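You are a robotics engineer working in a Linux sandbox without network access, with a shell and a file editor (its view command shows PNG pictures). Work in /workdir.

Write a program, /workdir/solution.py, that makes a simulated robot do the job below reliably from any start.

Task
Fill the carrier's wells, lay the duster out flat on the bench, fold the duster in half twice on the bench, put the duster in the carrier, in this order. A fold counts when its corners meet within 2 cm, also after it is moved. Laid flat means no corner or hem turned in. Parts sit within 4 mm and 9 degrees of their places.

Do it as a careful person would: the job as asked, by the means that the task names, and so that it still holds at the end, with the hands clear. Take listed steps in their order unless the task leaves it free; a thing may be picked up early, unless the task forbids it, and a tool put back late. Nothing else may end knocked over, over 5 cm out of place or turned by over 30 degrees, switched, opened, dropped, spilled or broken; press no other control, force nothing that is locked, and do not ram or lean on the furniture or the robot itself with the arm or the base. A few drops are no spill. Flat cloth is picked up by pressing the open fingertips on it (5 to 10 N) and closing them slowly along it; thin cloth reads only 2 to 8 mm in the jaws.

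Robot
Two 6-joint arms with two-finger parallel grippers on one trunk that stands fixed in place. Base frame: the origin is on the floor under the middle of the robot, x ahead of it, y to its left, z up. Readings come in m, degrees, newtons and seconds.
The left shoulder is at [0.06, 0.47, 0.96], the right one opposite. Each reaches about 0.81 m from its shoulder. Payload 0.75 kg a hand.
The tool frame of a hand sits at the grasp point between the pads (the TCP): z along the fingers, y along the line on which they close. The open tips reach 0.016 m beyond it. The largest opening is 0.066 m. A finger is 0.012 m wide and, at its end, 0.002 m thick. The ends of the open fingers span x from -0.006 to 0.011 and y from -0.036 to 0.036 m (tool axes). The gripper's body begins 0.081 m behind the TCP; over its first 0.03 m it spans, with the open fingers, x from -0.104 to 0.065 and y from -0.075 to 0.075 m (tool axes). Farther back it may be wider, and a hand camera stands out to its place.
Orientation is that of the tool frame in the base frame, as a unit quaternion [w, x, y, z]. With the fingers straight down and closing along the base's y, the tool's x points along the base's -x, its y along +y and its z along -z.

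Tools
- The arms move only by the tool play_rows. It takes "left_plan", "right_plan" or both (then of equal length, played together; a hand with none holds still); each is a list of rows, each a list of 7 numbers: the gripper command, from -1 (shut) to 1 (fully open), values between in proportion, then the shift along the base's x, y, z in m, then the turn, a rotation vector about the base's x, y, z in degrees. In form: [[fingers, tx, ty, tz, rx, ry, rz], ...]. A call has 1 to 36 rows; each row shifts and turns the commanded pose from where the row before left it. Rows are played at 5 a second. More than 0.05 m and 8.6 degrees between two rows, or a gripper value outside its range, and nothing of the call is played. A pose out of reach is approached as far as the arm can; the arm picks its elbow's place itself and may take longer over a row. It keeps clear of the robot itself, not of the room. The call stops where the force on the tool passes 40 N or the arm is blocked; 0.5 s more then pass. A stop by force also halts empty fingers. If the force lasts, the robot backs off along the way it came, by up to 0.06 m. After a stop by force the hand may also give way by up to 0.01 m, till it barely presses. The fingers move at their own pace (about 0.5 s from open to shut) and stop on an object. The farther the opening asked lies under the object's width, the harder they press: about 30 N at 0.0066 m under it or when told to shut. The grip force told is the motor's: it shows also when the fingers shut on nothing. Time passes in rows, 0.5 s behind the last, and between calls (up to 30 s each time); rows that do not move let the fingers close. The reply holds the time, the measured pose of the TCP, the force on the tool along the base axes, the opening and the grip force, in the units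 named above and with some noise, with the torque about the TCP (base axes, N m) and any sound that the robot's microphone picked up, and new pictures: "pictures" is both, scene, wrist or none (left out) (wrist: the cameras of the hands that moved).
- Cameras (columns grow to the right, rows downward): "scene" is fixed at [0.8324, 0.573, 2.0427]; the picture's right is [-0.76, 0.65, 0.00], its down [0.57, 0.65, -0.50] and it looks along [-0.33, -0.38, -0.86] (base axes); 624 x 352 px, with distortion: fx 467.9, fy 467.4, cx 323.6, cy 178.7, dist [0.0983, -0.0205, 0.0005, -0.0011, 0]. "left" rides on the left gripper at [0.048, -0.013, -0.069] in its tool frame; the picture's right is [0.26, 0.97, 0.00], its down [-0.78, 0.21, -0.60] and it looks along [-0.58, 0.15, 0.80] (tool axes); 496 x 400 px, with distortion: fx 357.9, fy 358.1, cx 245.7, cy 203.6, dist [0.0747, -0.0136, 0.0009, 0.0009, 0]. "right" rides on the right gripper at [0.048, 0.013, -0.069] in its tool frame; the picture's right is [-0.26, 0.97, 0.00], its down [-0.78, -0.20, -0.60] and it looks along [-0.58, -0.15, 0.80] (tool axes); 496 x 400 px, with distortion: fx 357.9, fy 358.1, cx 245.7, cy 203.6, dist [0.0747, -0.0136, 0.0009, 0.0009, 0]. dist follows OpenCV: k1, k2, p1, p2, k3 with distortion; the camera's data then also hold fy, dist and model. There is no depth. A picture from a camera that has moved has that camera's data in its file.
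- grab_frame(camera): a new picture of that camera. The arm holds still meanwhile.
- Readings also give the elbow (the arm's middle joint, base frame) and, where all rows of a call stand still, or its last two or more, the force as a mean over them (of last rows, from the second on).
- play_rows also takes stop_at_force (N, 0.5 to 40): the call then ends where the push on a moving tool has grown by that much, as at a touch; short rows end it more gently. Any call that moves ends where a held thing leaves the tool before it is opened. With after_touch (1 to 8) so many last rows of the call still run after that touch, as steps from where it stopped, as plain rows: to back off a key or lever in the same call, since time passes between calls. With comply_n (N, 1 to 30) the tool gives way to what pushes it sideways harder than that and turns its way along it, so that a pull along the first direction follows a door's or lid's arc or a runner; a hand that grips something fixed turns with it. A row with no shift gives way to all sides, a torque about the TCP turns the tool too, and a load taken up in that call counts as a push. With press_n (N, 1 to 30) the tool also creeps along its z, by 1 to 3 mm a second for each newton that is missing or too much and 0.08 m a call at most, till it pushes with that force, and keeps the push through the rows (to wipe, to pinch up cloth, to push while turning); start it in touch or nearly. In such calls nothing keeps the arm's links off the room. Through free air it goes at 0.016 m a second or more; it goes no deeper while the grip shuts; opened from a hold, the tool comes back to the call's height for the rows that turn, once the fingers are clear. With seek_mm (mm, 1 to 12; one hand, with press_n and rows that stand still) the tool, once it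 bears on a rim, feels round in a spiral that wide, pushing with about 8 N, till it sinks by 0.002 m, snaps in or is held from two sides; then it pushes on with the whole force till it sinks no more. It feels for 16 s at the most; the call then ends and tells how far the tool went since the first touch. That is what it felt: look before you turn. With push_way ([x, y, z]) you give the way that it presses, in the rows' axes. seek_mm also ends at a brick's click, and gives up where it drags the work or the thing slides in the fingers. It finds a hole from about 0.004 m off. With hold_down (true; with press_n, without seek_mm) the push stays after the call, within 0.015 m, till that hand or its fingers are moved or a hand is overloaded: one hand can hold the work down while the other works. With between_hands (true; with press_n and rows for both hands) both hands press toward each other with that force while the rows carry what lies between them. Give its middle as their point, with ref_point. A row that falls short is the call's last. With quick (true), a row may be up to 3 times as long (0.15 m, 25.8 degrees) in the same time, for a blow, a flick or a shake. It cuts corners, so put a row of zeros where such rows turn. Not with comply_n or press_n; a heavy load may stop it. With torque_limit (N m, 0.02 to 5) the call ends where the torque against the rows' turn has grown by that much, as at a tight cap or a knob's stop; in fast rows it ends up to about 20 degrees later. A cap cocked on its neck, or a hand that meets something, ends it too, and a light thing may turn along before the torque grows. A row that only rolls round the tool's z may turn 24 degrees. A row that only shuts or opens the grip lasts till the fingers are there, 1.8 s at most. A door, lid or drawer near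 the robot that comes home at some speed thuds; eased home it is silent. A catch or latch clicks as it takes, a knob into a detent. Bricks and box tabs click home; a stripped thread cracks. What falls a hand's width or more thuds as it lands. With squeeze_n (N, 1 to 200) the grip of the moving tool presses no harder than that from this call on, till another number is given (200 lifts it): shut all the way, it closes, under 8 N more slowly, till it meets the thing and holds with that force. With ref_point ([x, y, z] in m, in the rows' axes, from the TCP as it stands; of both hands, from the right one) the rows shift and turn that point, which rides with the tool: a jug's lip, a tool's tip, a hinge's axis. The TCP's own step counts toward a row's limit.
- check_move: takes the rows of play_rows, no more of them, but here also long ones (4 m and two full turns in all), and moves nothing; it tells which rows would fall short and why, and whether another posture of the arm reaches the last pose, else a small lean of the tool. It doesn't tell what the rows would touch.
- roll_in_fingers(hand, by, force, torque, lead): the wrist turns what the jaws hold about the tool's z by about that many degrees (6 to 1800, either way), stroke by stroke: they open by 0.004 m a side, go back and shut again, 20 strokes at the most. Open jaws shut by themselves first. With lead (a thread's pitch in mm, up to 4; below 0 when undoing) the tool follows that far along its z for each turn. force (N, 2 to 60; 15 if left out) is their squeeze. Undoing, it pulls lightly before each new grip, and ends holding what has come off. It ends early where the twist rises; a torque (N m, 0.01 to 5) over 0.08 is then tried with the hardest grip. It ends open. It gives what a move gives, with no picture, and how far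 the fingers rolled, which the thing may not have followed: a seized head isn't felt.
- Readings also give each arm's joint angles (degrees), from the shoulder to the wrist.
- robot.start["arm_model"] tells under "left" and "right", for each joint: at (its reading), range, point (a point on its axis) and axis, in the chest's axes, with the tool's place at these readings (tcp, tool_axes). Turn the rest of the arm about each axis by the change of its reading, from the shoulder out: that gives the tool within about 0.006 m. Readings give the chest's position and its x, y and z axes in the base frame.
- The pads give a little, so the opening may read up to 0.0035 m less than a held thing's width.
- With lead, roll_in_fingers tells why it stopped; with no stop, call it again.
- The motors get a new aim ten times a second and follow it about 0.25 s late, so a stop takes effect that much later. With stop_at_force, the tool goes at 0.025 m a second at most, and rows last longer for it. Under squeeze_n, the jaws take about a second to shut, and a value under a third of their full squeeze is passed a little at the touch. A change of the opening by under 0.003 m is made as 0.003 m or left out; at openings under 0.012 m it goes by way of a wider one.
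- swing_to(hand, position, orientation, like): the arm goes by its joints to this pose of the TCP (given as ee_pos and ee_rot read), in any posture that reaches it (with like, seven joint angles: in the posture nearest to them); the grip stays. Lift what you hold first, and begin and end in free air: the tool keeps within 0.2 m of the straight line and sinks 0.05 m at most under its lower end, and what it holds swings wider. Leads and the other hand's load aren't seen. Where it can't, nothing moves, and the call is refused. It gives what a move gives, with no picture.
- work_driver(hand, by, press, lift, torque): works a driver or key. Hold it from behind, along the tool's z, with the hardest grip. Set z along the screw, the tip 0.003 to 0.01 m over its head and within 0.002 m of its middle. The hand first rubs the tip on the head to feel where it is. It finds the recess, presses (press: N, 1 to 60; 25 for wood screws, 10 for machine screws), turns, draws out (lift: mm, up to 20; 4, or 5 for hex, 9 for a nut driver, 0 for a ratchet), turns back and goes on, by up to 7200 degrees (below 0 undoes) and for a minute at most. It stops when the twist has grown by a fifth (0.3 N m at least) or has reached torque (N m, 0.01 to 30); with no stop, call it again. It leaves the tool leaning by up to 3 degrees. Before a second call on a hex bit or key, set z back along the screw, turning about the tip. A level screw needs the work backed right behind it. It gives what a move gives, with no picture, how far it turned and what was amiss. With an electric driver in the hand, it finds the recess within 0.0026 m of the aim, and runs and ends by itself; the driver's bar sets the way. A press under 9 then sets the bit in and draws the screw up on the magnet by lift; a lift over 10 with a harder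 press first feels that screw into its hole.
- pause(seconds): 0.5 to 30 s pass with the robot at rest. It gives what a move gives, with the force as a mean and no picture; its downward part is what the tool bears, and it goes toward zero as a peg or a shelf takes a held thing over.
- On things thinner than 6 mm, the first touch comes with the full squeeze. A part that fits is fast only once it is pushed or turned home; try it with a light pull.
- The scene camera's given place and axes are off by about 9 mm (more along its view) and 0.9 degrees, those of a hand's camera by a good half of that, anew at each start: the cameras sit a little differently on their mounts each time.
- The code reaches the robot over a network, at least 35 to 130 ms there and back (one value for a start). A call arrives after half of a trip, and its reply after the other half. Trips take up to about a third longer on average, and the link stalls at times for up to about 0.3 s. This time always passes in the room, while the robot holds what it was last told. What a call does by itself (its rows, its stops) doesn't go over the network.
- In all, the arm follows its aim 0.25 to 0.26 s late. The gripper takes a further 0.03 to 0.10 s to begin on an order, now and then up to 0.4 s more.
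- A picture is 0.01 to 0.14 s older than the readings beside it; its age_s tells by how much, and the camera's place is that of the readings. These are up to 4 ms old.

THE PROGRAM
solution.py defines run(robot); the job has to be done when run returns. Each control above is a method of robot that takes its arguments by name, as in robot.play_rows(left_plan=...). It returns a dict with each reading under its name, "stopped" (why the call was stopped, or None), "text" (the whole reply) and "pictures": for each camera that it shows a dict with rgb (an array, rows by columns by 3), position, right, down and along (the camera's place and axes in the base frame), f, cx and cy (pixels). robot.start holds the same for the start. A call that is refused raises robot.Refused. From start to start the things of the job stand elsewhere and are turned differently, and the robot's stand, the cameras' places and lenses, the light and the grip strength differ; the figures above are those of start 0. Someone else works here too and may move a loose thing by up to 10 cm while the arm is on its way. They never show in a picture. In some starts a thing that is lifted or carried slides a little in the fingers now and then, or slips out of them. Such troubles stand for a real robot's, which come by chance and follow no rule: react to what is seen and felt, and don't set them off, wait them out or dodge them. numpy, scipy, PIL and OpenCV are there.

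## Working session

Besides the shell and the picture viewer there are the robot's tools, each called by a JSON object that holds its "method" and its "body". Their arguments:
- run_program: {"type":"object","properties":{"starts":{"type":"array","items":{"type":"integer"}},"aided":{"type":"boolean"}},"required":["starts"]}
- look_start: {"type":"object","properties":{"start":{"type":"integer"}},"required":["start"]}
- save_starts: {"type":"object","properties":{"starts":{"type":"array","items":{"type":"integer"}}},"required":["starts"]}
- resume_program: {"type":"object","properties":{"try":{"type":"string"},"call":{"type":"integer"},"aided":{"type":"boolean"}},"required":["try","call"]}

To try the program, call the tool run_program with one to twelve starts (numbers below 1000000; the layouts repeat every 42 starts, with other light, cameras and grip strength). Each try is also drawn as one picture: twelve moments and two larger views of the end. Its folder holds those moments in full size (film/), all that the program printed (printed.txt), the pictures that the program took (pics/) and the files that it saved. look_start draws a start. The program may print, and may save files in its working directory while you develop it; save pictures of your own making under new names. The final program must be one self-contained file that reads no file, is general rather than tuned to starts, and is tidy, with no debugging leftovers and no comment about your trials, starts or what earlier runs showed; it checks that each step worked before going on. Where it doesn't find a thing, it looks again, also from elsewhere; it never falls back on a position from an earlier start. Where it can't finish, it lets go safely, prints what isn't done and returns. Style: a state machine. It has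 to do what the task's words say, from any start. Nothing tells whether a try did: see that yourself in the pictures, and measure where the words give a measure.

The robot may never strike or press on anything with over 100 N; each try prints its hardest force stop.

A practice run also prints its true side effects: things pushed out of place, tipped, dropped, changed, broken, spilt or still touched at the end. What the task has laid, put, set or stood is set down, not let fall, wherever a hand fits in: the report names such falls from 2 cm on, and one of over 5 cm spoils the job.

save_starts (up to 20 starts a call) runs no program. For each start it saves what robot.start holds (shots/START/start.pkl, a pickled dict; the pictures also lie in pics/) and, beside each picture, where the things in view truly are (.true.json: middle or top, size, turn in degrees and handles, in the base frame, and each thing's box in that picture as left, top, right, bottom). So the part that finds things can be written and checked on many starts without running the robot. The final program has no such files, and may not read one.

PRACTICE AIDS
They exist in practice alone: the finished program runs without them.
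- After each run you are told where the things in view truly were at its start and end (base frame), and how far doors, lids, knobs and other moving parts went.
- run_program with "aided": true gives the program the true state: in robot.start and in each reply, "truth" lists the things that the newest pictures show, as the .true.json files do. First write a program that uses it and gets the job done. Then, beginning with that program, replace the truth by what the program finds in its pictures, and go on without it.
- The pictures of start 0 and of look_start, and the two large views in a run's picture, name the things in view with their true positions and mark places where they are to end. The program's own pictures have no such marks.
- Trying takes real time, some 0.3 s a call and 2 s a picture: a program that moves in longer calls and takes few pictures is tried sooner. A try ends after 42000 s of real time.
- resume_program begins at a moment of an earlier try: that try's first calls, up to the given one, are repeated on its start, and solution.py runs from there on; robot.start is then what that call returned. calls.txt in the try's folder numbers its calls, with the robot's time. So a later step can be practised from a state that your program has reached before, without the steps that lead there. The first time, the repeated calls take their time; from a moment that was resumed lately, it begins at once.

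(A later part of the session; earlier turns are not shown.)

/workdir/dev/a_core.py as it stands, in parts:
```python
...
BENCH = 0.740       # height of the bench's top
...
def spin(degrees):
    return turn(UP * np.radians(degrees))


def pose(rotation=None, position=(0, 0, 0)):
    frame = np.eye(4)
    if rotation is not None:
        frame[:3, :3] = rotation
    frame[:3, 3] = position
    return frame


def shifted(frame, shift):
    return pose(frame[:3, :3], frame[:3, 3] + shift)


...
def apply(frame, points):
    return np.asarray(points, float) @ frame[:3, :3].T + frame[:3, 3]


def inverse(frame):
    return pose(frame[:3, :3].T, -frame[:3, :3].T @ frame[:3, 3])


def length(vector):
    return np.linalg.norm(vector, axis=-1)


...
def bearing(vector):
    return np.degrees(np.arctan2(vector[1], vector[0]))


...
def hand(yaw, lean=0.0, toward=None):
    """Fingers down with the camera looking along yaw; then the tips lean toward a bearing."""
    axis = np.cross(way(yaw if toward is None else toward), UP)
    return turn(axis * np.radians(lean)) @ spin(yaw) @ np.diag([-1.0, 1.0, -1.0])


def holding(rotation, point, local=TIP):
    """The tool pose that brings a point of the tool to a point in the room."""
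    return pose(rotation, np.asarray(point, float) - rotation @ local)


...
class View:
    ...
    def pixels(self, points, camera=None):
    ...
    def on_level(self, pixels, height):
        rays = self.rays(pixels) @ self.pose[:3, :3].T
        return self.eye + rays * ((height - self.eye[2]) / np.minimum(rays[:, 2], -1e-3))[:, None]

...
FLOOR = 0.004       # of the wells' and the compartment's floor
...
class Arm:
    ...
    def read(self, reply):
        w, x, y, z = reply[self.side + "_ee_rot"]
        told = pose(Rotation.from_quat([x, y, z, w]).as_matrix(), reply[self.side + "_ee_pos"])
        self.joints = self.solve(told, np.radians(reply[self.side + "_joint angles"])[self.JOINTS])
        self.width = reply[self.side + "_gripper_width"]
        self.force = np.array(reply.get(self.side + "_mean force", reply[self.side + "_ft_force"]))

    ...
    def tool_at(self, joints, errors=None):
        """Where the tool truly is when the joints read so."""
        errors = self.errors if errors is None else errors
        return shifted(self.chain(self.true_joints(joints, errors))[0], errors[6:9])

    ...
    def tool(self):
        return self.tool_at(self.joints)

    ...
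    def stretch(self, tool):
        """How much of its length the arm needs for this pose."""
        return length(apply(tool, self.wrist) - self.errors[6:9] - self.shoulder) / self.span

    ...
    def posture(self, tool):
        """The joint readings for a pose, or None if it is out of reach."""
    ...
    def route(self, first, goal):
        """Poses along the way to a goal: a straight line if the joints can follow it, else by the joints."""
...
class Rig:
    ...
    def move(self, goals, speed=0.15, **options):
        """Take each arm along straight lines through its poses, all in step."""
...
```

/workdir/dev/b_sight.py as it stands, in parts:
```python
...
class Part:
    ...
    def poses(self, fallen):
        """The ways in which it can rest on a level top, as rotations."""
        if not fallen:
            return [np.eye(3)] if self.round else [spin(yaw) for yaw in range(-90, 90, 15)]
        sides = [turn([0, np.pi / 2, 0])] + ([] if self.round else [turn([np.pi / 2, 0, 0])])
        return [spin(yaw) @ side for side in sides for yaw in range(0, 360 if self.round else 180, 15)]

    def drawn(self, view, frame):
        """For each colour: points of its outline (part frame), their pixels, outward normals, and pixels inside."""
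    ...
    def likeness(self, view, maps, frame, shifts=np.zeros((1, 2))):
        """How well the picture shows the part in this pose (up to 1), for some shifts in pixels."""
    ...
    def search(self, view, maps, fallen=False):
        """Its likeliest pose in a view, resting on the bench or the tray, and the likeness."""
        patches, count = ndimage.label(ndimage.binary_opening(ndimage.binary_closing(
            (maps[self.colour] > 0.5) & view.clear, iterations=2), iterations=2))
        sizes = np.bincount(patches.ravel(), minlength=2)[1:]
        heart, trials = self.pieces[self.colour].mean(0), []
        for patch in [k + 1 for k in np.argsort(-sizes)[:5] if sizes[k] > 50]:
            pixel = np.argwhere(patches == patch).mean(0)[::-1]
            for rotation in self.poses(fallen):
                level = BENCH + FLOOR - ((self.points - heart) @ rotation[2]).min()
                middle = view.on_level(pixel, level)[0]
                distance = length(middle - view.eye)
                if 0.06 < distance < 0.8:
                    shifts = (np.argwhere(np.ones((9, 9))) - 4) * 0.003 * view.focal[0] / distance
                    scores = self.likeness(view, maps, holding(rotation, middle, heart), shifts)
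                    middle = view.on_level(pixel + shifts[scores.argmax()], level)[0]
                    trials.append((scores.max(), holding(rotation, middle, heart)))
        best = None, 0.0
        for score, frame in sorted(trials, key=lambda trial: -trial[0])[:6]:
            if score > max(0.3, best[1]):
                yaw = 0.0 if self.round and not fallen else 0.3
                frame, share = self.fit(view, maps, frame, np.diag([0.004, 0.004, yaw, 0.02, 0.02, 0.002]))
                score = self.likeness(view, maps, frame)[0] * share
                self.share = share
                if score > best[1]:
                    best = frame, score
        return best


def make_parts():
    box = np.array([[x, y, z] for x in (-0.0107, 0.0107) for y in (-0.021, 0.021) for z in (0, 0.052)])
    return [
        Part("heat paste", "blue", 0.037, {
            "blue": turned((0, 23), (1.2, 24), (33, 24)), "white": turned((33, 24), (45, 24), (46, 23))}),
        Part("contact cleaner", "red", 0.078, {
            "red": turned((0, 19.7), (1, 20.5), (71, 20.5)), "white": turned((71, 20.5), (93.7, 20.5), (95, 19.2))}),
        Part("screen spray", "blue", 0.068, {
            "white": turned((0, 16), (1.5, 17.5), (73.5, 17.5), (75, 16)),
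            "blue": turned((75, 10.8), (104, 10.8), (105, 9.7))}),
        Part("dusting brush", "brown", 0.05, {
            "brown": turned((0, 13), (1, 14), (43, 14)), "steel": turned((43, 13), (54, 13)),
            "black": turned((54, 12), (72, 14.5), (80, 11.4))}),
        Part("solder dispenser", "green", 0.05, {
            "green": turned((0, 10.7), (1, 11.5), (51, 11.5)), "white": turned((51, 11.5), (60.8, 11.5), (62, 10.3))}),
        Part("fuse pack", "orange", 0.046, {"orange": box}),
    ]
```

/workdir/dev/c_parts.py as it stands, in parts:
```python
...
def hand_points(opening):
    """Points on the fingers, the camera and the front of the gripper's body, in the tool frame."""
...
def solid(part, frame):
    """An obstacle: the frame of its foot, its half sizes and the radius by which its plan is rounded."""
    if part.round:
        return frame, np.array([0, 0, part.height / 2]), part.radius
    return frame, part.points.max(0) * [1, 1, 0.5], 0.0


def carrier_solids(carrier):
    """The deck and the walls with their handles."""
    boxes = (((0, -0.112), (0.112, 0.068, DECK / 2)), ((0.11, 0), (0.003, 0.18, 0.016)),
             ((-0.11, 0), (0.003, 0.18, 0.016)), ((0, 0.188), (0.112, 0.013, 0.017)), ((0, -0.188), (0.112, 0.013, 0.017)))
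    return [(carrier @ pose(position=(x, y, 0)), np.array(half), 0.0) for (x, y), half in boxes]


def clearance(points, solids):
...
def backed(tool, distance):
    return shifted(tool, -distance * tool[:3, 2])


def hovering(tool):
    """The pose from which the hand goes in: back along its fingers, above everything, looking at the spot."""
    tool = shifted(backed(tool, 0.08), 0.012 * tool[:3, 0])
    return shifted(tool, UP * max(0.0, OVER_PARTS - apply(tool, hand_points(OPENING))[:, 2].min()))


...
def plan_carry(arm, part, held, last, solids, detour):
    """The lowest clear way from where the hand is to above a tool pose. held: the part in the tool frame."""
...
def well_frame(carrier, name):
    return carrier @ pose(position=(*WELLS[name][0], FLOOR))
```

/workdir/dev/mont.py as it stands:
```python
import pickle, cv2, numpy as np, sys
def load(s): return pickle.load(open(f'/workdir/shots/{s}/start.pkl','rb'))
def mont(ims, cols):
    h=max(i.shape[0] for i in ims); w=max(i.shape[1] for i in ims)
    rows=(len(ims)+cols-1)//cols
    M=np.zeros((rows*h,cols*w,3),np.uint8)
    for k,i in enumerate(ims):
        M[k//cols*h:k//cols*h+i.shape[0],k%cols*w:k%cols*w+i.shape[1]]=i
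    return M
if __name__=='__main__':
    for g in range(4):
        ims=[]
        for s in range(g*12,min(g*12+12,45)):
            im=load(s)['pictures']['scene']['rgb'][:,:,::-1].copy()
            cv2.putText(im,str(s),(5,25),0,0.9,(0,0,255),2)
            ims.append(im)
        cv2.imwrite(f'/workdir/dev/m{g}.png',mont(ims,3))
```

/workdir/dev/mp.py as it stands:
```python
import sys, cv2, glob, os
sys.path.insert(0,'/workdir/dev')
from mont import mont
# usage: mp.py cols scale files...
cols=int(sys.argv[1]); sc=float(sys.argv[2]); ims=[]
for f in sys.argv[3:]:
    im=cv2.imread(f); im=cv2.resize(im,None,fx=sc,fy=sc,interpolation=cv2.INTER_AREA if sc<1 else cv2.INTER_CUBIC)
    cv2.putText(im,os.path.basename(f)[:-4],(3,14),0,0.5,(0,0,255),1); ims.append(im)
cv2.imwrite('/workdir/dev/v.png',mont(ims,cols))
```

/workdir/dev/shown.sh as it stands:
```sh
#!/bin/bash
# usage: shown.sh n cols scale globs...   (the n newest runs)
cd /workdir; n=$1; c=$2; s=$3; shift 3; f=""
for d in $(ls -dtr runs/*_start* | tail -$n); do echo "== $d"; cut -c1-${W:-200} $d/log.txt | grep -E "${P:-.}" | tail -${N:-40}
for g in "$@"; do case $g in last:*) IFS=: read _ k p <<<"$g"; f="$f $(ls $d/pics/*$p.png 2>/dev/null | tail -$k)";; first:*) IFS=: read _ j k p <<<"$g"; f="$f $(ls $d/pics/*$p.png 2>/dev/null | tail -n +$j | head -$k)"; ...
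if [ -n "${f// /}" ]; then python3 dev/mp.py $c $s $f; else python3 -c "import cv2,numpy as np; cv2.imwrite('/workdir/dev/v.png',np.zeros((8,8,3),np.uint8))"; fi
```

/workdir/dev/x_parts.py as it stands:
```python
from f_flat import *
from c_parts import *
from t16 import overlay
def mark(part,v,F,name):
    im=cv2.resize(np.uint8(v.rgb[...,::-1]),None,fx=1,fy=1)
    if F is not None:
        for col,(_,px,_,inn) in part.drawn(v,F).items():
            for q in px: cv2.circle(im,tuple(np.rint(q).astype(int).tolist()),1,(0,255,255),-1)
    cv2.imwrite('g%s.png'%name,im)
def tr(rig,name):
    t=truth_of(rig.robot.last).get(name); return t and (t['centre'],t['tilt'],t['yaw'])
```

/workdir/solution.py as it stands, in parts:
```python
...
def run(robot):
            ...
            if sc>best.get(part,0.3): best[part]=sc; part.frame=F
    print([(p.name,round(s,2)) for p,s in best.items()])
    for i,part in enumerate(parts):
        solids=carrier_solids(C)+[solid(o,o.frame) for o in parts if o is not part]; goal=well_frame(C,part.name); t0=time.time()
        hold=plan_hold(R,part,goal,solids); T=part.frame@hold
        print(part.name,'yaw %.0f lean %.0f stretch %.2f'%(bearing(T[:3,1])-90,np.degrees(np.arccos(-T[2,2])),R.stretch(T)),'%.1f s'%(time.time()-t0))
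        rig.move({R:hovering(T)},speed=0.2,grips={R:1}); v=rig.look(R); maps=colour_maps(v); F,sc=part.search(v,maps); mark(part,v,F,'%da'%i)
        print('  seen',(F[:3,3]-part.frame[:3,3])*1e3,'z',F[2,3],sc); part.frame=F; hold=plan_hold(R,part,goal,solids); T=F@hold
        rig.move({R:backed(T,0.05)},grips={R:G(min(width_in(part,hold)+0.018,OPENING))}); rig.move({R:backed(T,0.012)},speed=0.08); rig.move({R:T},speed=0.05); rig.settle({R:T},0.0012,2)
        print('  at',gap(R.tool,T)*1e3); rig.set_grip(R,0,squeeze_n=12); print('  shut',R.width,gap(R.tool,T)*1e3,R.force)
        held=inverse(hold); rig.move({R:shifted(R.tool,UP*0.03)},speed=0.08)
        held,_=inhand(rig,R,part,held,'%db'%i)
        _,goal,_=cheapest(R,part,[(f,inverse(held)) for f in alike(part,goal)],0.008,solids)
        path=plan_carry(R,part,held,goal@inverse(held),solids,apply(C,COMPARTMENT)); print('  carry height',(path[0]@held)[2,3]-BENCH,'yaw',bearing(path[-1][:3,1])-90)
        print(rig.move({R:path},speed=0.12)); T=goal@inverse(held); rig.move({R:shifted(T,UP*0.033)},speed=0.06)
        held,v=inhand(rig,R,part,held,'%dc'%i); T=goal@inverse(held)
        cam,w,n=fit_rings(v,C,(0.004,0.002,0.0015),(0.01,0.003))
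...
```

{"method": "resume_program", "body": {"try": "059_start32", "call": 33, "aided": true}}

```text
start 32: the program crashed; ended at 81 s after 8 calls; force stops 0; side effects: none; picture: runs/060_start32/film.png
truly, at the start (base frame, m): screen spray middle [0.593, -0.278, 0.796], turned -91.0 degrees; contact cleaner middle [0.596, -0.148, 0.791], turned -91.0 degrees; dusting brush middle [0.598, -0.023, 0.784], turned -91.0 degrees; heat paste middle [0.592, -0.343, 0.767], turned -91.0 degrees; solder dispenser middle [0.594, -0.213, 0.775], turned -91.0 degrees; fuse pack middle [0.597, -0.083, 0.77], turned -91.0 degrees; duster middle [0.523, 0.249, 0.761], its own corners [[0.498, 0.258, 0.741], [0.439, 0.193, 0.761], [0.647, 0.215, 0.741], [0.566, 0.353, 0.742]], 24% lying open; carrier top [0.399, -0.129, 0.744], turned -94.0 degrees; house-call carrier middle [0.394, -0.194, 0.757], turned -94.0 degrees; long steel tray middle [0.595, -0.183, 0.746], turned -91.0 degrees
truly, at the end (base frame, m): screen spray middle [0.593, -0.278, 0.796], turned -91.0 degrees; contact cleaner middle [0.596, -0.148, 0.791], turned -91.0 degrees; dusting brush middle [0.598, -0.023, 0.784], turned -91.0 degrees; heat paste middle [0.592, -0.343, 0.767], turned -91.0 degrees; solder dispenser middle [0.594, -0.213, 0.775], turned -91.0 degrees; fuse pack middle [0.597, -0.083, 0.77], turned -91.0 degrees; duster middle [0.523, 0.249, 0.761], its own corners [[0.498, 0.258, 0.741], [0.439, 0.193, 0.761], [0.647, 0.215, 0.741], [0.566, 0.353, 0.742]], 24% lying open; long steel tray middle [0.595, -0.183, 0.746], turned -91.0 degrees; house-call carrier middle [0.394, -0.194, 0.757], turned -94.0 degrees; blue plug middle [0.371, 0.674,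 0.746], turned -94.0 degrees; folded blue t-shirt middle [0.442, -0.602, 0.769], turned -93.0 degrees; white plug middle [0.371, 0.73, 0.746], turned -94.0 degrees; blue lead middle [0.502, 0.664, 0.743]; yellow plug middle [0.383, 0.784, 0.746], turned -94.0 degrees; white lead middle [0.505, 0.719, 0.743]; yellow lead middle [0.509, 0.774, 0.743]
Traceback (most recent call last):
  File "solution.py", line 23, in run
    print('  seen',(F[:3,3]-part.frame[:3,3])*1e3,'z',F[2,3],sc); part.frame=F; hold=plan_hold(R,part,goal,solids); T=F@hold
                                                                                                                      ~^~~~~
ValueError: matmul: Input operand 1 does not have enough dimensions (has 0, gufunc core with signature (n?,k),(k,m?)->(n?,m?) requires 1)
```

```bash
cd /workdir; N=100 dev/shown.sh 1 6 0.6 'g?a.png' 'g?b.png' 'g?c.png' 'g?d.png'
```

```text
== runs/060_start32
[('heat paste', np.float64(0.62)), ('contact cleaner', np.float64(0.72)), ('dusting brush', np.float64(0.73)), ('solder dispenser', np.float64(0.63)), ('fuse pack', np.float64(0.64)), ('screen spray',
heat paste yaw 60 lean 0 stretch 0.90 1.2 s
  seen [ 18.5072 134.1125   2.6733] z 0.7452978397726483 0.09905717133179956
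```

View /workdir/dev/v.png

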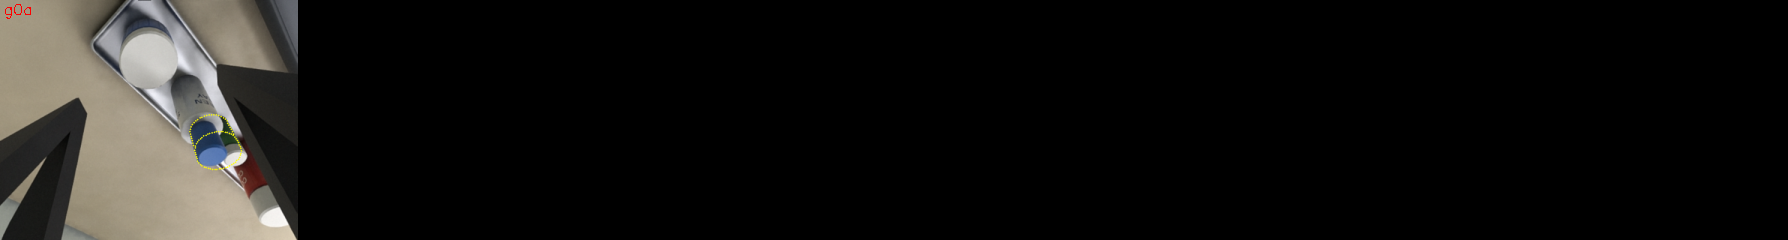

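```bash
cd /workdir; python3 - <<'E'
s=open('dev/b_sight.py').read()
a=s.index('        heart, trials = '); b=s.index('        best = None, 0.0')
s=s[:a]+'''        heart, seeds, trials = self.pieces[self.colour].mean(0), [], []
        for patch in [k + 1 for k in np.argsort(-sizes)[:5] if sizes[k] > 40]:
            pixel = np.argwhere(patches == patch).mean(0)[::-1]
            for rotation in self.poses(fallen):
                level = BENCH + FLOOR - ((self.points - heart) @ rotation[2]).min()
                middle = view.on_level(pixel, level)[0]
                if 0.1 < length(middle - view.eye) < 0.8:
                    shown = self.drawn(view, holding(rotation, middle, heart))[self.colour][3]
                    if len(shown):
                        seeds.append((rotation, view.on_level(2 * pixel - shown.mean(0), level)[0]))
        if self.frame is not None and fallen == (self.frame[2, 2] < 0.7):
            seeds.append((self.frame[:3, :3], apply(self.frame, heart)))
        for rotation, middle in seeds:
            shifts = (np.argwhere(np.ones((9, 9))) - 4) * 0.003 * view.focal[0] / length(middle - view.eye)
            scores = self.likeness(view, maps, holding(rotation, middle, heart), shifts)
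            middle = view.on_level(view.pixels(middle) + shifts[scores.argmax()], middle[2])[0]
            trials.append((scores.max(), holding(rotation, middle, heart)))
'''+s[b:]
open('dev/b_sight.py','w').write(s)
s=open('dev/c_parts.py').read()
s=s.replace("0.012 * tool[:3, 0])","0.04 * tool[:3, 0])")
open('dev/c_parts.py','w').write(s)
s=open('solution.py').read()
s=s.replace("rig.move({R:backed(T,0.05)},grips","rig.move({R:[backed(T,0.1),backed(T,0.05)]},grips")
open('solution.py','w').write(s)
E
```

```text
(no output)
```

{"method": "resume_program", "body": {"try": "059_start32", "call": 33, "aided": true}}

```text
start 32: the program crashed; ended at 90 s after 14 calls; force stops 0; side effects: hc paste is still touched; picture: runs/061_start32/film.png
truly, at the start (base frame, m): screen spray middle [0.593, -0.278, 0.796], turned -91.0 degrees; contact cleaner middle [0.596, -0.148, 0.791], turned -91.0 degrees; dusting brush middle [0.598, -0.023, 0.784], turned -91.0 degrees; heat paste middle [0.592, -0.343, 0.767], turned -91.0 degrees; solder dispenser middle [0.594, -0.213, 0.775], turned -91.0 degrees; fuse pack middle [0.597, -0.083, 0.77], turned -91.0 degrees; duster middle [0.523, 0.249, 0.761], its own corners [[0.498, 0.258, 0.741], [0.439, 0.193, 0.761], [0.647, 0.215, 0.741], [0.566, 0.353, 0.742]], 24% lying open; carrier top [0.399, -0.129, 0.744], turned -94.0 degrees; house-call carrier middle [0.394, -0.194, 0.757], turned -94.0 degrees; long steel tray middle [0.595, -0.183, 0.746], turned -91.0 degrees
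truly, at the end (base frame, m): screen spray middle [0.593, -0.278, 0.796], turned -91.0 degrees; contact cleaner middle [0.596, -0.148, 0.791], turned -91.0 degrees; dusting brush middle [0.598, -0.023, 0.784], turned -91.0 degrees; heat paste middle [0.592, -0.344, 0.795], turned -91.0 degrees; solder dispenser middle [0.594, -0.213, 0.775], turned -91.0 degrees; fuse pack middle [0.597, -0.083, 0.77], turned -91.0 degrees; duster middle [0.523, 0.249, 0.761], its own corners [[0.498, 0.258, 0.741], [0.439, 0.193, 0.761], [0.647, 0.215, 0.741], [0.566, 0.353, 0.742]], 24% lying open; long steel tray middle [0.595, -0.183, 0.746], turned -91.0 degrees; house-call carrier middle [0.394, -0.194, 0.757], turned -94.0 degrees; blue plug middle [0.371, 0.674, 0.746], turned -94.0 degrees; folded blue t-shirt middle [0.442, -0.602, 0.769], turned -93.0 degrees; white plug middle [0.371, 0.73, 0.746], turned -94.0 degrees; blue lead middle [0.502, 0.664, 0.743]; yellow plug middle [0.383, 0.784, 0.746], turned -94.0 degrees; white lead middle [0.505, 0.719, 0.743]; yellow lead middle [0.509, 0.774, 0.743]
Traceback (most recent call last):
  File "solution.py", line 29, in run
    path=plan_carry(R,part,held,goal@inverse(held),solids,apply(C,COMPARTMENT)); print('  carry height',(path[0]@held)[2,3]-BENCH,'yaw',bearing(path[-1][:3,1])-90)
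                                ~~~~^~~~~~~~~~~~~~
ValueError: matmul: Input operand 0 does not have enough dimensions (has 0, gufunc core with signature (n?,k),(k,m?)->(n?,m?) requires 1)
```

```bash
cd /workdir; N=100 dev/shown.sh 1 6 0.6 'g?a.png' 'g?b.png' 'g?c.png' 'g?d.png'
```

```text
== runs/061_start32
[('heat paste', np.float64(0.64)), ('contact cleaner', np.float64(0.65)), ('dusting brush', np.float64(0.72)), ('fuse pack', np.float64(0.63)), ('screen spray', np.float64(0.7)), ('solder dispenser', 
heat paste yaw 60 lean 0 stretch 0.90 1.2 s
  seen [-0.4994  2.0024  1.745 ] z 0.7449161716675934 0.3889092442601226
  at [-1.7474 -4.8334  3.4507  0.5359  0.3586  0.8415]
  shut 0.0462 [-0.4723  3.5888  3.3082 -1.0922 -0.7467  0.8874] [-5.72 -1.26  0.95]
  in hand [ 0.7 -0.3  0.2] [ 0.8 -0.3 -3.4] share 0.98 like 0.72 w 0.0462 ([0.592, -0.344, 0.795], 1, -91.0)
```

View /workdir/dev/v.png

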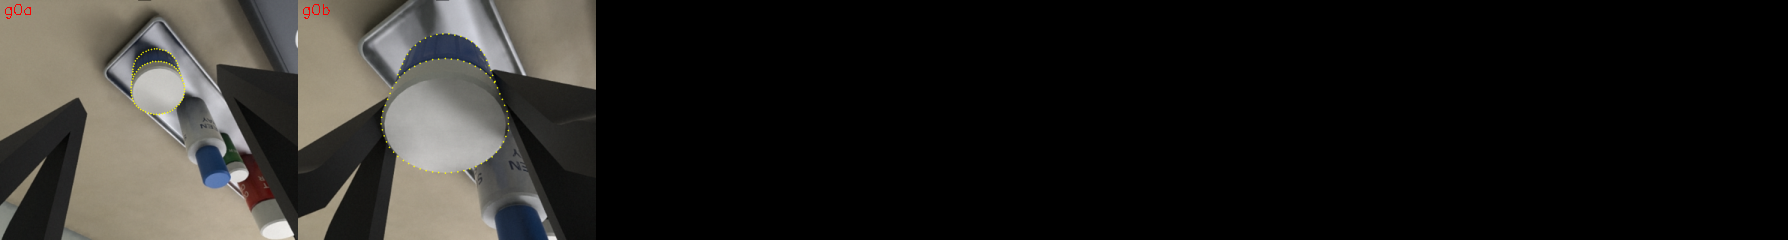

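```bash
cd /workdir; sed -i 's/"heat paste", "blue", 0.037/"heat paste", "blue", 0.047/; s/"fuse pack", "orange", 0.046/"fuse pack", "orange", 0.049/; s/"solder dispenser", "green", 0.05,/"solder dispenser", "green", 0.054,/; s/"dusting brush", "brown", 0.05,/"dusting brush", "brown", 0.052,/; s/yaw, 0.02, 0.02, 0.002\]/yaw, 0.02, 0.02, 0.005]/' dev/b_sight.py
```

```text
(no output)
```

{"method": "resume_program", "body": {"try": "059_start32", "call": 33, "aided": true}}

```text
start 32: the program ran to its end; ended at 272 s after 136 calls; force stops 0; side effects: none; picture: runs/062_start32/film.png
truly, at the start (base frame, m): screen spray middle [0.593, -0.278, 0.796], turned -91.0 degrees; contact cleaner middle [0.596, -0.148, 0.791], turned -91.0 degrees; dusting brush middle [0.598, -0.023, 0.784], turned -91.0 degrees; heat paste middle [0.592, -0.343, 0.767], turned -91.0 degrees; solder dispenser middle [0.594, -0.213, 0.775], turned -91.0 degrees; fuse pack middle [0.597, -0.083, 0.77], turned -91.0 degrees; duster middle [0.523, 0.249, 0.761], its own corners [[0.498, 0.258, 0.741], [0.439, 0.193, 0.761], [0.647, 0.215, 0.741], [0.566, 0.353, 0.742]], 24% lying open; carrier top [0.399, -0.129, 0.744], turned -94.0 degrees; house-call carrier middle [0.394, -0.194, 0.757], turned -94.0 degrees; long steel tray middle [0.595, -0.183, 0.746], turned -91.0 degrees
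truly, at the end (base frame, m): screen spray middle [0.462, -0.278, 0.796], turned -54.0 degrees; contact cleaner middle [0.457, -0.341, 0.791], turned -105.0 degrees; dusting brush middle [0.393, -0.275, 0.784], turned -147.0 degrees; heat paste middle [0.389, -0.337, 0.767], turned -105.0 degrees; solder dispenser middle [0.323, -0.27, 0.775], turned -74.0 degrees; fuse pack middle [0.622, -0.068, 0.765], turned 9.0 degrees; duster middle [0.523, 0.249, 0.761], its own corners [[0.498, 0.258, 0.741], [0.439, 0.193, 0.761], [0.647, 0.215, 0.741], [0.566, 0.353, 0.742]], 24% lying open; bench top [0.587, -0.127, 0.74], turned -94.0 degrees; carrier top [0.399, -0.129, 0.744], turned -94.0 degrees; folded blue t-shirt middle [0.442, -0.602, 0.769], turned -93.0 degrees; folded blue t-shirt middle [0.448, -0.61, 0.749], turned -95.0 degrees; blue plug middle [0.371, 0.674, 0.746], turned -94.0 degrees; white plug middle [0.371, 0.73, 0.746], turned -94.0 degrees; blue lead middle [0.502, 0.664, 0.743]; yellow plug middle [0.383, 0.784, 0.746], turned -94.0 degrees; white lead middle [0.505, 0.719, 0.743]
CHECKPOINT filled_32 try 062_start32 call 169
```

```bash
cd /workdir; N=100 dev/shown.sh 1 6 0.6 'g?a.png' 'g?b.png' 'g?c.png' 'g?d.png'
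```

```text
== runs/062_start32
[('heat paste', np.float64(0.66)), ('contact cleaner', np.float64(0.66)), ('dusting brush', np.float64(0.73)), ('fuse pack', np.float64(0.67)), ('screen spray', np.float64(0.69)), ('solder dispenser',
heat paste yaw 60 lean 0 stretch 0.91 0.5 s
  seen [-1.8548  2.4618  3.5862] z 0.7449227658180717 0.38191029082897093
  at [-1.4423 10.9805  3.643  -3.2503 -0.7769 -2.9066]
  shut 0.0475 [-1.4453 10.9869  3.6462 -3.2529 -0.8763 -2.9071] [ 1.71  0.35 -1.25]
  in hand [ 0.3 -0.2 -0. ] [ 2.8 -0.   0.6] share 0.94 like 0.61 w 0.0475 ([0.592, -0.346, 0.792], 1, -91.0)
  carry height 0.04616971124058766 yaw 45.623898877957316
None
  in hand [-0.3  0.2  0.2] [-0.5  0.1 -0.3] share 0.93 like 0.48 w 0.0475 ([0.389, -0.338, 0.802], 1, -105.0)
  rings 56 [0.2077 0.1255 0.2347]
  over [-0.3666  0.1017 26.2282] [ 1.3 -0.4  1.2]
  in [-0.5595  0.021  12.1204] [2.3 0.4 0.1] None
  pressed [ 0.1889  0.7365 -0.519 ] [0.49 0.28 1.76]
  seated [ 2.7 -0.5  0.8] [ 0.7  2.1 -3. ] 0.76 0.29 ([0.388, -0.337, 0.767], 0, -105.0) [ 0.3899 -0.3435]
contact cleaner yaw 30 lean 24 stretch 0.90 0.2 s
  seen [-3.5218  1.1126  1.471 ] z 0.7470108937959181 0.5770071131168025
  at [ 3.2047  0.9255 -4.6346  0.37    0.3982 -0.0511]
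  shut 0.0405 [-10.9381  11.9279  -3.4297  -2.4861  -2.6256  -1.2581] [-4.   -2.38  1.4 ]
  in hand [ 0.3 -0.2 -0.1] [ 1.2 -0.1 -1.3] share 0.98 like 0.64 w 0.0403 ([0.595, -0.148, 0.818], 0, -91.0)
  carry height 0.04608418080764731 yaw 15.674080164965005
None
  in hand [ 0.2 -0.1 -0. ] [ 0.  -0.2 -0.5] share 0.95 like 0.67 w 0.0403 ([0.457, -0.34, 0.825], 0, -106.0)
  over [-1.355   0.921  25.1575] [-3.1 -0.9 -1.1]
  in [ 0.6386 -0.0163 12.4778] [0.5 0.4 1.4] None
  pressed [2.8507 0.5553 0.8393] [-0.5  -0.34  3.97]
  seated [ 0.  -6.2  1.4] [ 6.9 -0.5 -0.4] 0.61 0.58 ([0.457, -0.341, 0.791], 0, -105.0) [ 0.4587 -0.3487]
screen spray yaw 20 lean 8 stretch 0.89 0.4 s
  seen [-0.3567  0.7827  3.0253] z 0.7441567428669982 0.7159300494838405
  at [-2.0613 -0.9727 -1.5521 -0.0462 -0.7956  0.8328]
  shut 0.0339 [-3.7434  2.8719 10.496  -1.3514 -0.9982  0.997 ] [-5.34 -1.99  1.07]
  in hand [ 0.2 -0.2 -0.2] [ 1.9 -0.1 -4.6] share 0.97 like 0.68 w 0.0339 ([0.592, -0.278, 0.823], 1, -91.0)
  carry height 0.04615561349883235 yaw 55.49124348914907
None
  in hand [-0.   0.  -0.1] [ 0.4  0.3 -0.3] share 0.92 like 0.59 w 0.0339 ([0.462, -0.279, 0.83], 0, -55.0)
  over [-0.0257 -1.2553 25.9538] [ 0.1 -0.1 -4.7]
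   #96 play_rows t=156.1 stopped: stopped in row 3 (right hand): the force on the tool changed by as much as was asked; the commanded pose now lies on the row's line, as far along as the tool got
  in [-1.5606 -0.8981 14.7121] [ 0.5  1.  -3. ] stopped in row 3 (right hand): the force on the tool changed by as much as was asked; the commanded pose now lies on the row's line, as far along as the
  pressed [ 0.2231 -0.3289  6.933 ] [0.69 0.06 0.22]
  seated [ 1.4 -2.2  1.9] [ 3.3  2.2 -0.8] 0.82 0.61 ([0.462, -0.278, 0.796], 0, -54.0) [ 0.4634 -0.2865]
dusting brush yaw 60 lean 48 stretch 0.93 0.4 s
  seen [-4.5032 -1.8125  8.0532] z 0.7500352243612888 0.38264915347099304
  at [-4.1994  7.2355 -1.6456  0.0637 -0.8665 -1.1367]
  shut 0.0279 [-5.5947  2.1643 -0.3498  0.0723 -0.2132 -1.6915] [ 4.37  4.39 -2.  ]
  in hand [ 0.8 -0.9 -0.8] [-0.1  0.3  0.6] share 0.96 like 0.49 w 0.0279 ([0.598, -0.024, 0.812], 1, -92.0)
  carry height 0.04628720178697521 yaw -24.334135590678557
None
  in hand [-0.2  0.1  0.1] [-0.4  0.  -0.2] share 0.93 like 0.38 w 0.0279 ([0.39, -0.276, 0.815], 1, -146.0)
  rings 30 [ 1.4983 -1.4701  1.1728]
  over [ 0.8307  0.2645 25.7115] [-0.3  0.7  1.6]
  in [-1.1812  0.1936 12.3008] [-0.5  0.2  1.8] None
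  pressed [0.1584 0.2066 0.9482] [-0.35 -0.17  3.27]
  seated [0.6 1.  1.2] [ 0.3  0.3 -1.4] 0.76 0.38 ([0.393, -0.275, 0.784], 0, -147.0) [ 0.3946 -0.2813]
solder dispenser yaw 20 lean 16 stretch 0.89 0.2 s
  seen [-2.5228  1.3867  3.6189] z 0.7449611886815644 0.6212378811128069
  at [-0.3577 -1.1641 -0.2592 -0.4955  0.1894  1.076 ]
  shut 0.0218 [ 0.1499 -1.1208 10.038  -0.7991  0.8918  0.9533] [ 6.3   2.96 -1.64]
  in hand [-0.1 -0.4  0. ] [-0.2 -0.1 -4.4] share 0.97 like 0.77 w 0.0218 ([0.596, -0.215, 0.806], 0, -90.0)
  carry height 0.04605080682088991 yaw 35.684956230727124
None
  in hand [-0.2  0.3  0.1] [-0.1  0.3 -0.3] share 0.97 like 0.69 w 0.0218 ([0.321, -0.272, 0.809], 1, -74.0)
  rings 44 [0.9477 0.7761 0.8021]
  over [-0.4111 -0.2696 25.8765] [0.2 0.7 1.9]
  in [ 0.1731  0.3469 12.3854] [0.  0.1 1.8] None
  pressed [-0.0192  1.0975 -0.7164] [0.48 0.7  2.09]
  seated [ 2.1 -5.1 -1.8] [ 6.2  2.7 -3.5] 0.74 0.53 ([0.323, -0.27, 0.775], 0, -74.0) [ 0.3258 -0.2761]
fuse pack yaw -1 lean 40 stretch 0.93 0.1 s
  seen [-5.1431 -8.0507 12.0667] z 0.7501193087799108 0.4935169219970703
  at [ 2.7905 -1.2638  3.2031  0.565   1.0224  0.4132]
  shut 0.0 [-2.9715 -6.0093  9.9242  0.9491  0.6538  0.4427] [ 2.7   2.24 -1.72]
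  in hand [0. 0. 0.] [-0.  0.  0.] share 0.00 like 0.14 w 0.0000 ([0.622, -0.068, 0.765], 90, 9.0)
  carry height 0.1060911651014238 yaw -184.33056464458718
None
  in hand [-0.  0.  0.] [0. 0. 0.] share 0.00 like 0.06 w 0.0000 ([0.622, -0.068, 0.765], 90, 9.0)
  rings 37 [0.8581 0.9691 0.8926]
  over [-0.0436  0.4097 25.7726] [-2.1 -1.7  0.7]
  in [-0.6927 -0.6169 11.8912] [1.2 1.4 2.9] None
  pressed [-0.7415 -0.4533  0.256 ] [0.5  0.26 1.77]
  seated [ 1.3 -1.2 -1. ] [4.2 1.7 3.1] 0.23 0.02 ([0.622, -0.068, 0.765], 90, 9.0) [ 0.3211 -0.3383]
CHECKPOINT filled_32 169
```

View /workdir/dev/v.png

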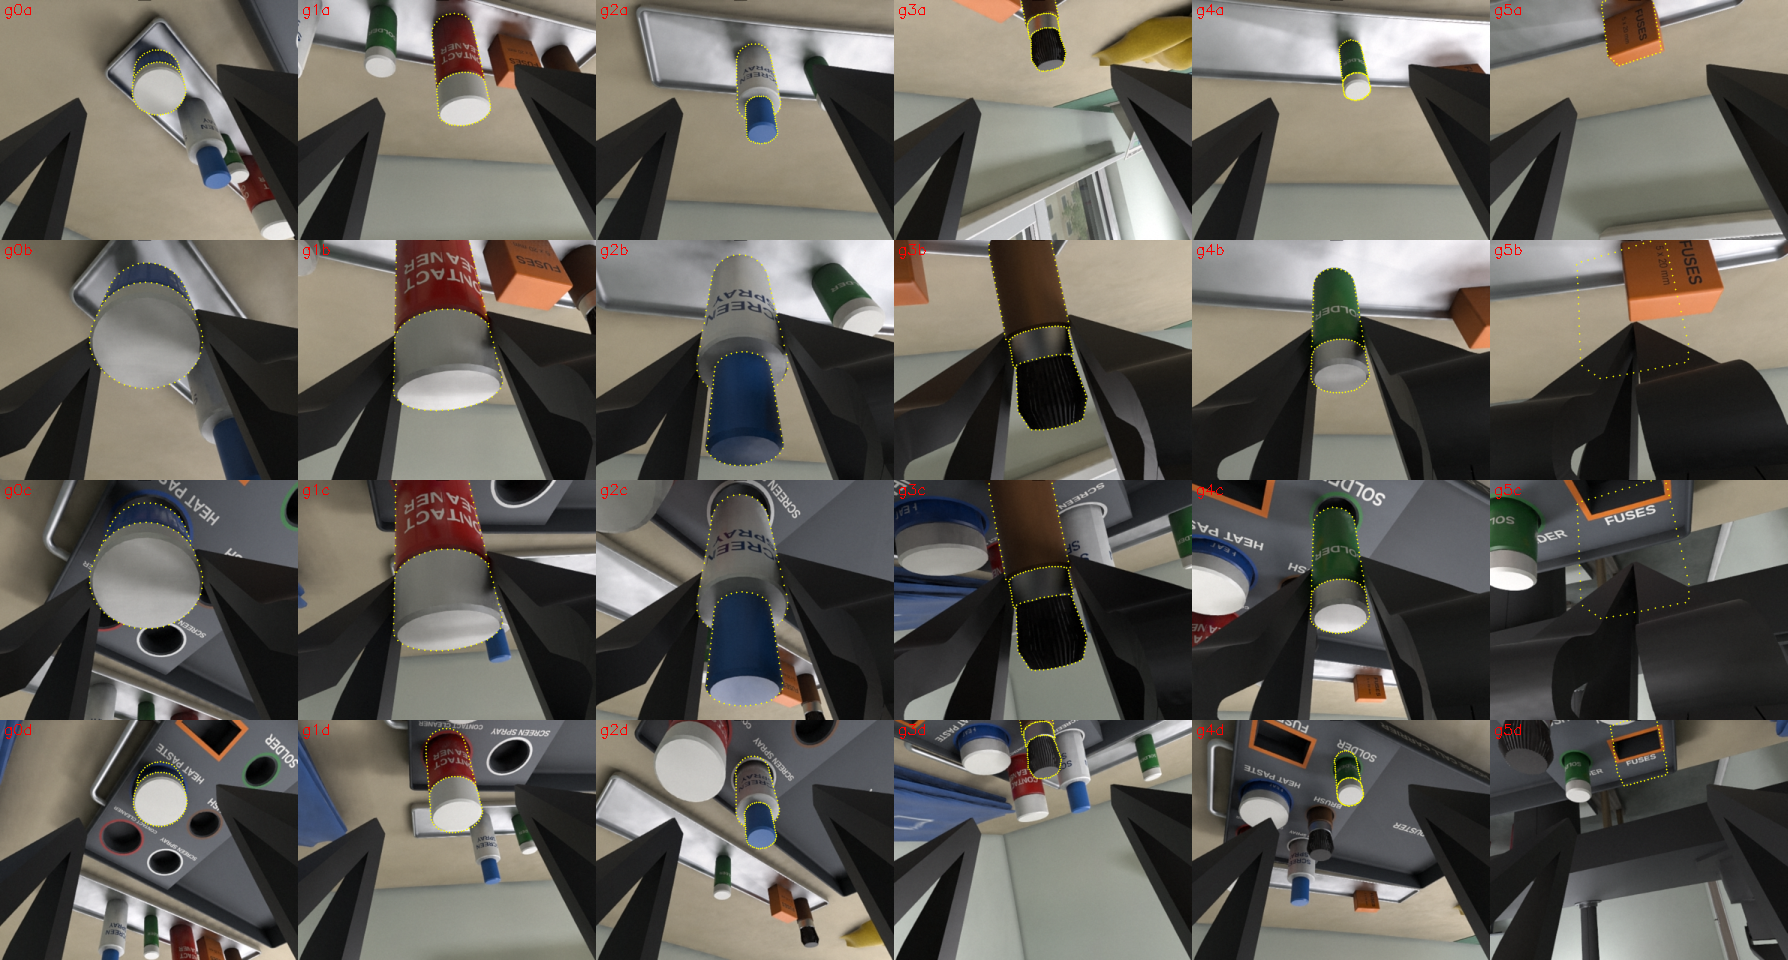

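```bash
cd /workdir; ls runs/062_start32/pics | head -8; python3 - <<'E'
import json,glob
for f in sorted(glob.glob('/workdir/runs/062_start32/pics/*.true.json')):
    t=json.load(open(f)); print(f[-22:-10],t['time_s'],[(x['centre'],x['tilt'],x['yaw']) for x in t['things'] if 'fuse' in x['name']])
E
python3 dev/mp.py 4 0.9 runs/062_start32/g{2d,3a,3b,4a,4b,4c,4d,5a}.png
```

```text
044_scene.json
044_scene.png
046_right.json
046_right.png
049_right.json
049_right.png
051_right.json
051_right.png
```

View /workdir/dev/v.png

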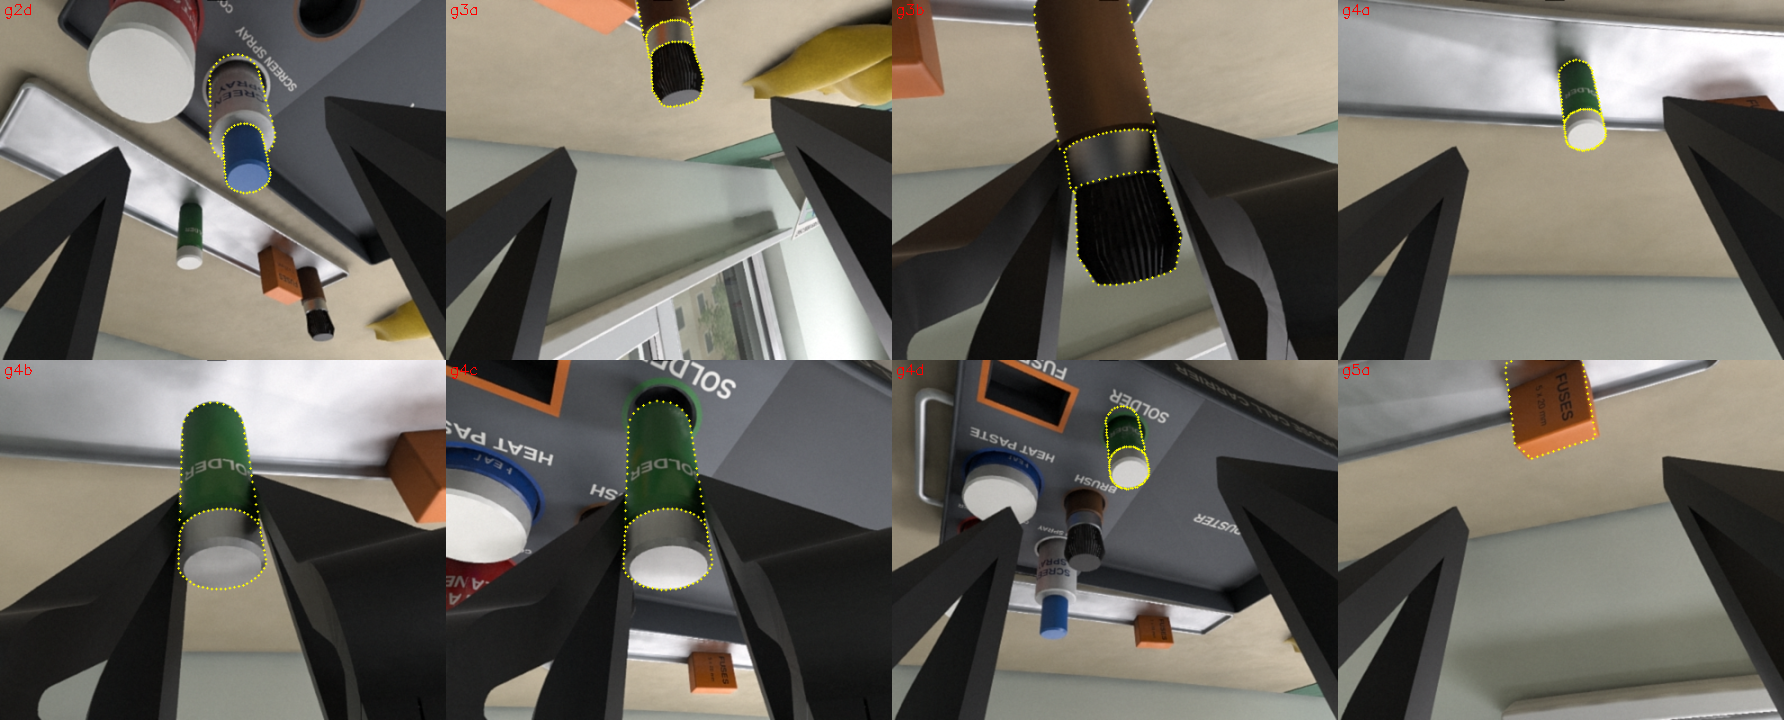

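```bash
cd /workdir; ls runs/062_start32 runs/062_start32/film | tr '\n' ' '; sed -n '108,114p' runs/062_start32/calls.txt | cut -c1-260; python3 - <<'E'
import sys; sys.path.insert(0,'/workdir/dev')
from x_parts import *
n,_,rig,(cal,)=pickle.load(open('/workdir/ck/cal_32.pkl','rb')); R=rig.right; C=cal.carrier
P={p.name:p for p in make_parts()}; b=P['dusting brush']; f=P['fuse pack']
b.frame=pose(None,(0.604,-0.033,0.75)); f.frame=pose(spin(-1),(0.607,-0.092,0.742)); solids=carrier_solids(C)+[solid(f,f.frame)]+[solid(P[n],well_frame(C,n)) for n in('screen spray','contact cleaner','heat paste')]+[solid(P['solder dispenser'],pose(None,(0.597,-0.22,0.744)))]
T=pose(hand(60,48),b.frame[:3,3]+UP*(b.hold+0.03)); R.joints=R.posture(T); R.width=0.028; held=inverse(T)@shifted(b.frame,UP*0.03)
last=pose(hand(-24,48),well_frame(C,b.name)[:3,3]+UP*b.hold)
path=plan_carry(R,b,held,last,solids,apply(C,COMPARTMENT)); j=R.joints
for g in path:
    r=R.route(j,g); j=r[-1]
    for q in r[1::2]:
        t=R.tool_at(q); print((t@held)[:3,3],round(bearing(t[:3,1])-90),round(R.stretch(t),3),'hand %.3f part %.3f'%(clearance(apply(t,hand_points(0.028)),solids[5:6]),clearance(apply(t@held,b.points),solids[5:6])))
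E
```

```text
runs/062_start32: calls.txt film film.png g0a.png g0b.png g0c.png g0d.png g1a.png g1b.png g1c.png g1d.png g2a.png g2b.png g2c.png g2d.png g3a.png g3b.png g3c.png g3d.png g4a.png g4b.png g4c.png g4d.png g5a.png g5b.png g5c.png g5d.png log.txt pics printed.txt solution.py  runs/062_start32/film: 00_67s.png 01_72s.png 02_89s.png 03_102s.png 04_115s.png 05_129s.png 06_152s.png 07_170s.png 08_194s.png 09_216s.png 10_257s.png 11_272s.png 108 174.1 s play_rows
109 176.7 s play_rows
110 177.7 s play_rows
111 178.5 s play_rows
112 182.5 s play_rows
113 183.7 s play_rows
114 184.5 s play_rows
[ 0.604  -0.033   0.7805] 60 0.928 hand 0.027 part 0.024
[ 0.604  -0.033   0.7815] 60 0.928 hand 0.027 part 0.024
[ 0.604  -0.033   0.7825] 60 0.928 hand 0.027 part 0.024
[ 0.604  -0.033   0.7835] 60 0.928 hand 0.027 part 0.024
[ 0.604  -0.033   0.7845] 60 0.928 hand 0.028 part 0.024
[ 0.604  -0.033   0.7855] 60 0.928 hand 0.029 part 0.024
[ 0.5928 -0.0429  0.786 ] 56 0.897 hand 0.026 part 0.014
[ 0.5705 -0.0626  0.786 ] 49 0.839 hand 0.026 part 0.014
[ 0.5481 -0.0823  0.786 ] 42 0.785 hand 0.031 part 0.034
[ 0.5258 -0.102   0.786 ] 35 0.736 hand 0.048 part 0.046
[ 0.5035 -0.1217  0.786 ] 28 0.691 hand 0.074 part 0.046
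[ 0.4811 -0.1414  0.786 ] 21 0.651 hand 0.080 part 0.046
[ 0.466  -0.1599  0.7859] 14 0.624 hand 0.080 part 0.046
[ 0.4569 -0.1786  0.7855] 7 0.607 hand 0.079 part 0.045
[ 0.4462 -0.1991  0.785 ] 0 0.589 hand 0.078 part 0.045
[ 0.4337 -0.2211  0.7847] -7 0.571 hand 0.078 part 0.044
[ 0.4195 -0.2444  0.7847] -14 0.553 hand 0.078 part 0.044
[ 0.4033 -0.2688  0.7854] -21 0.535 hand 0.079 part 0.045
```

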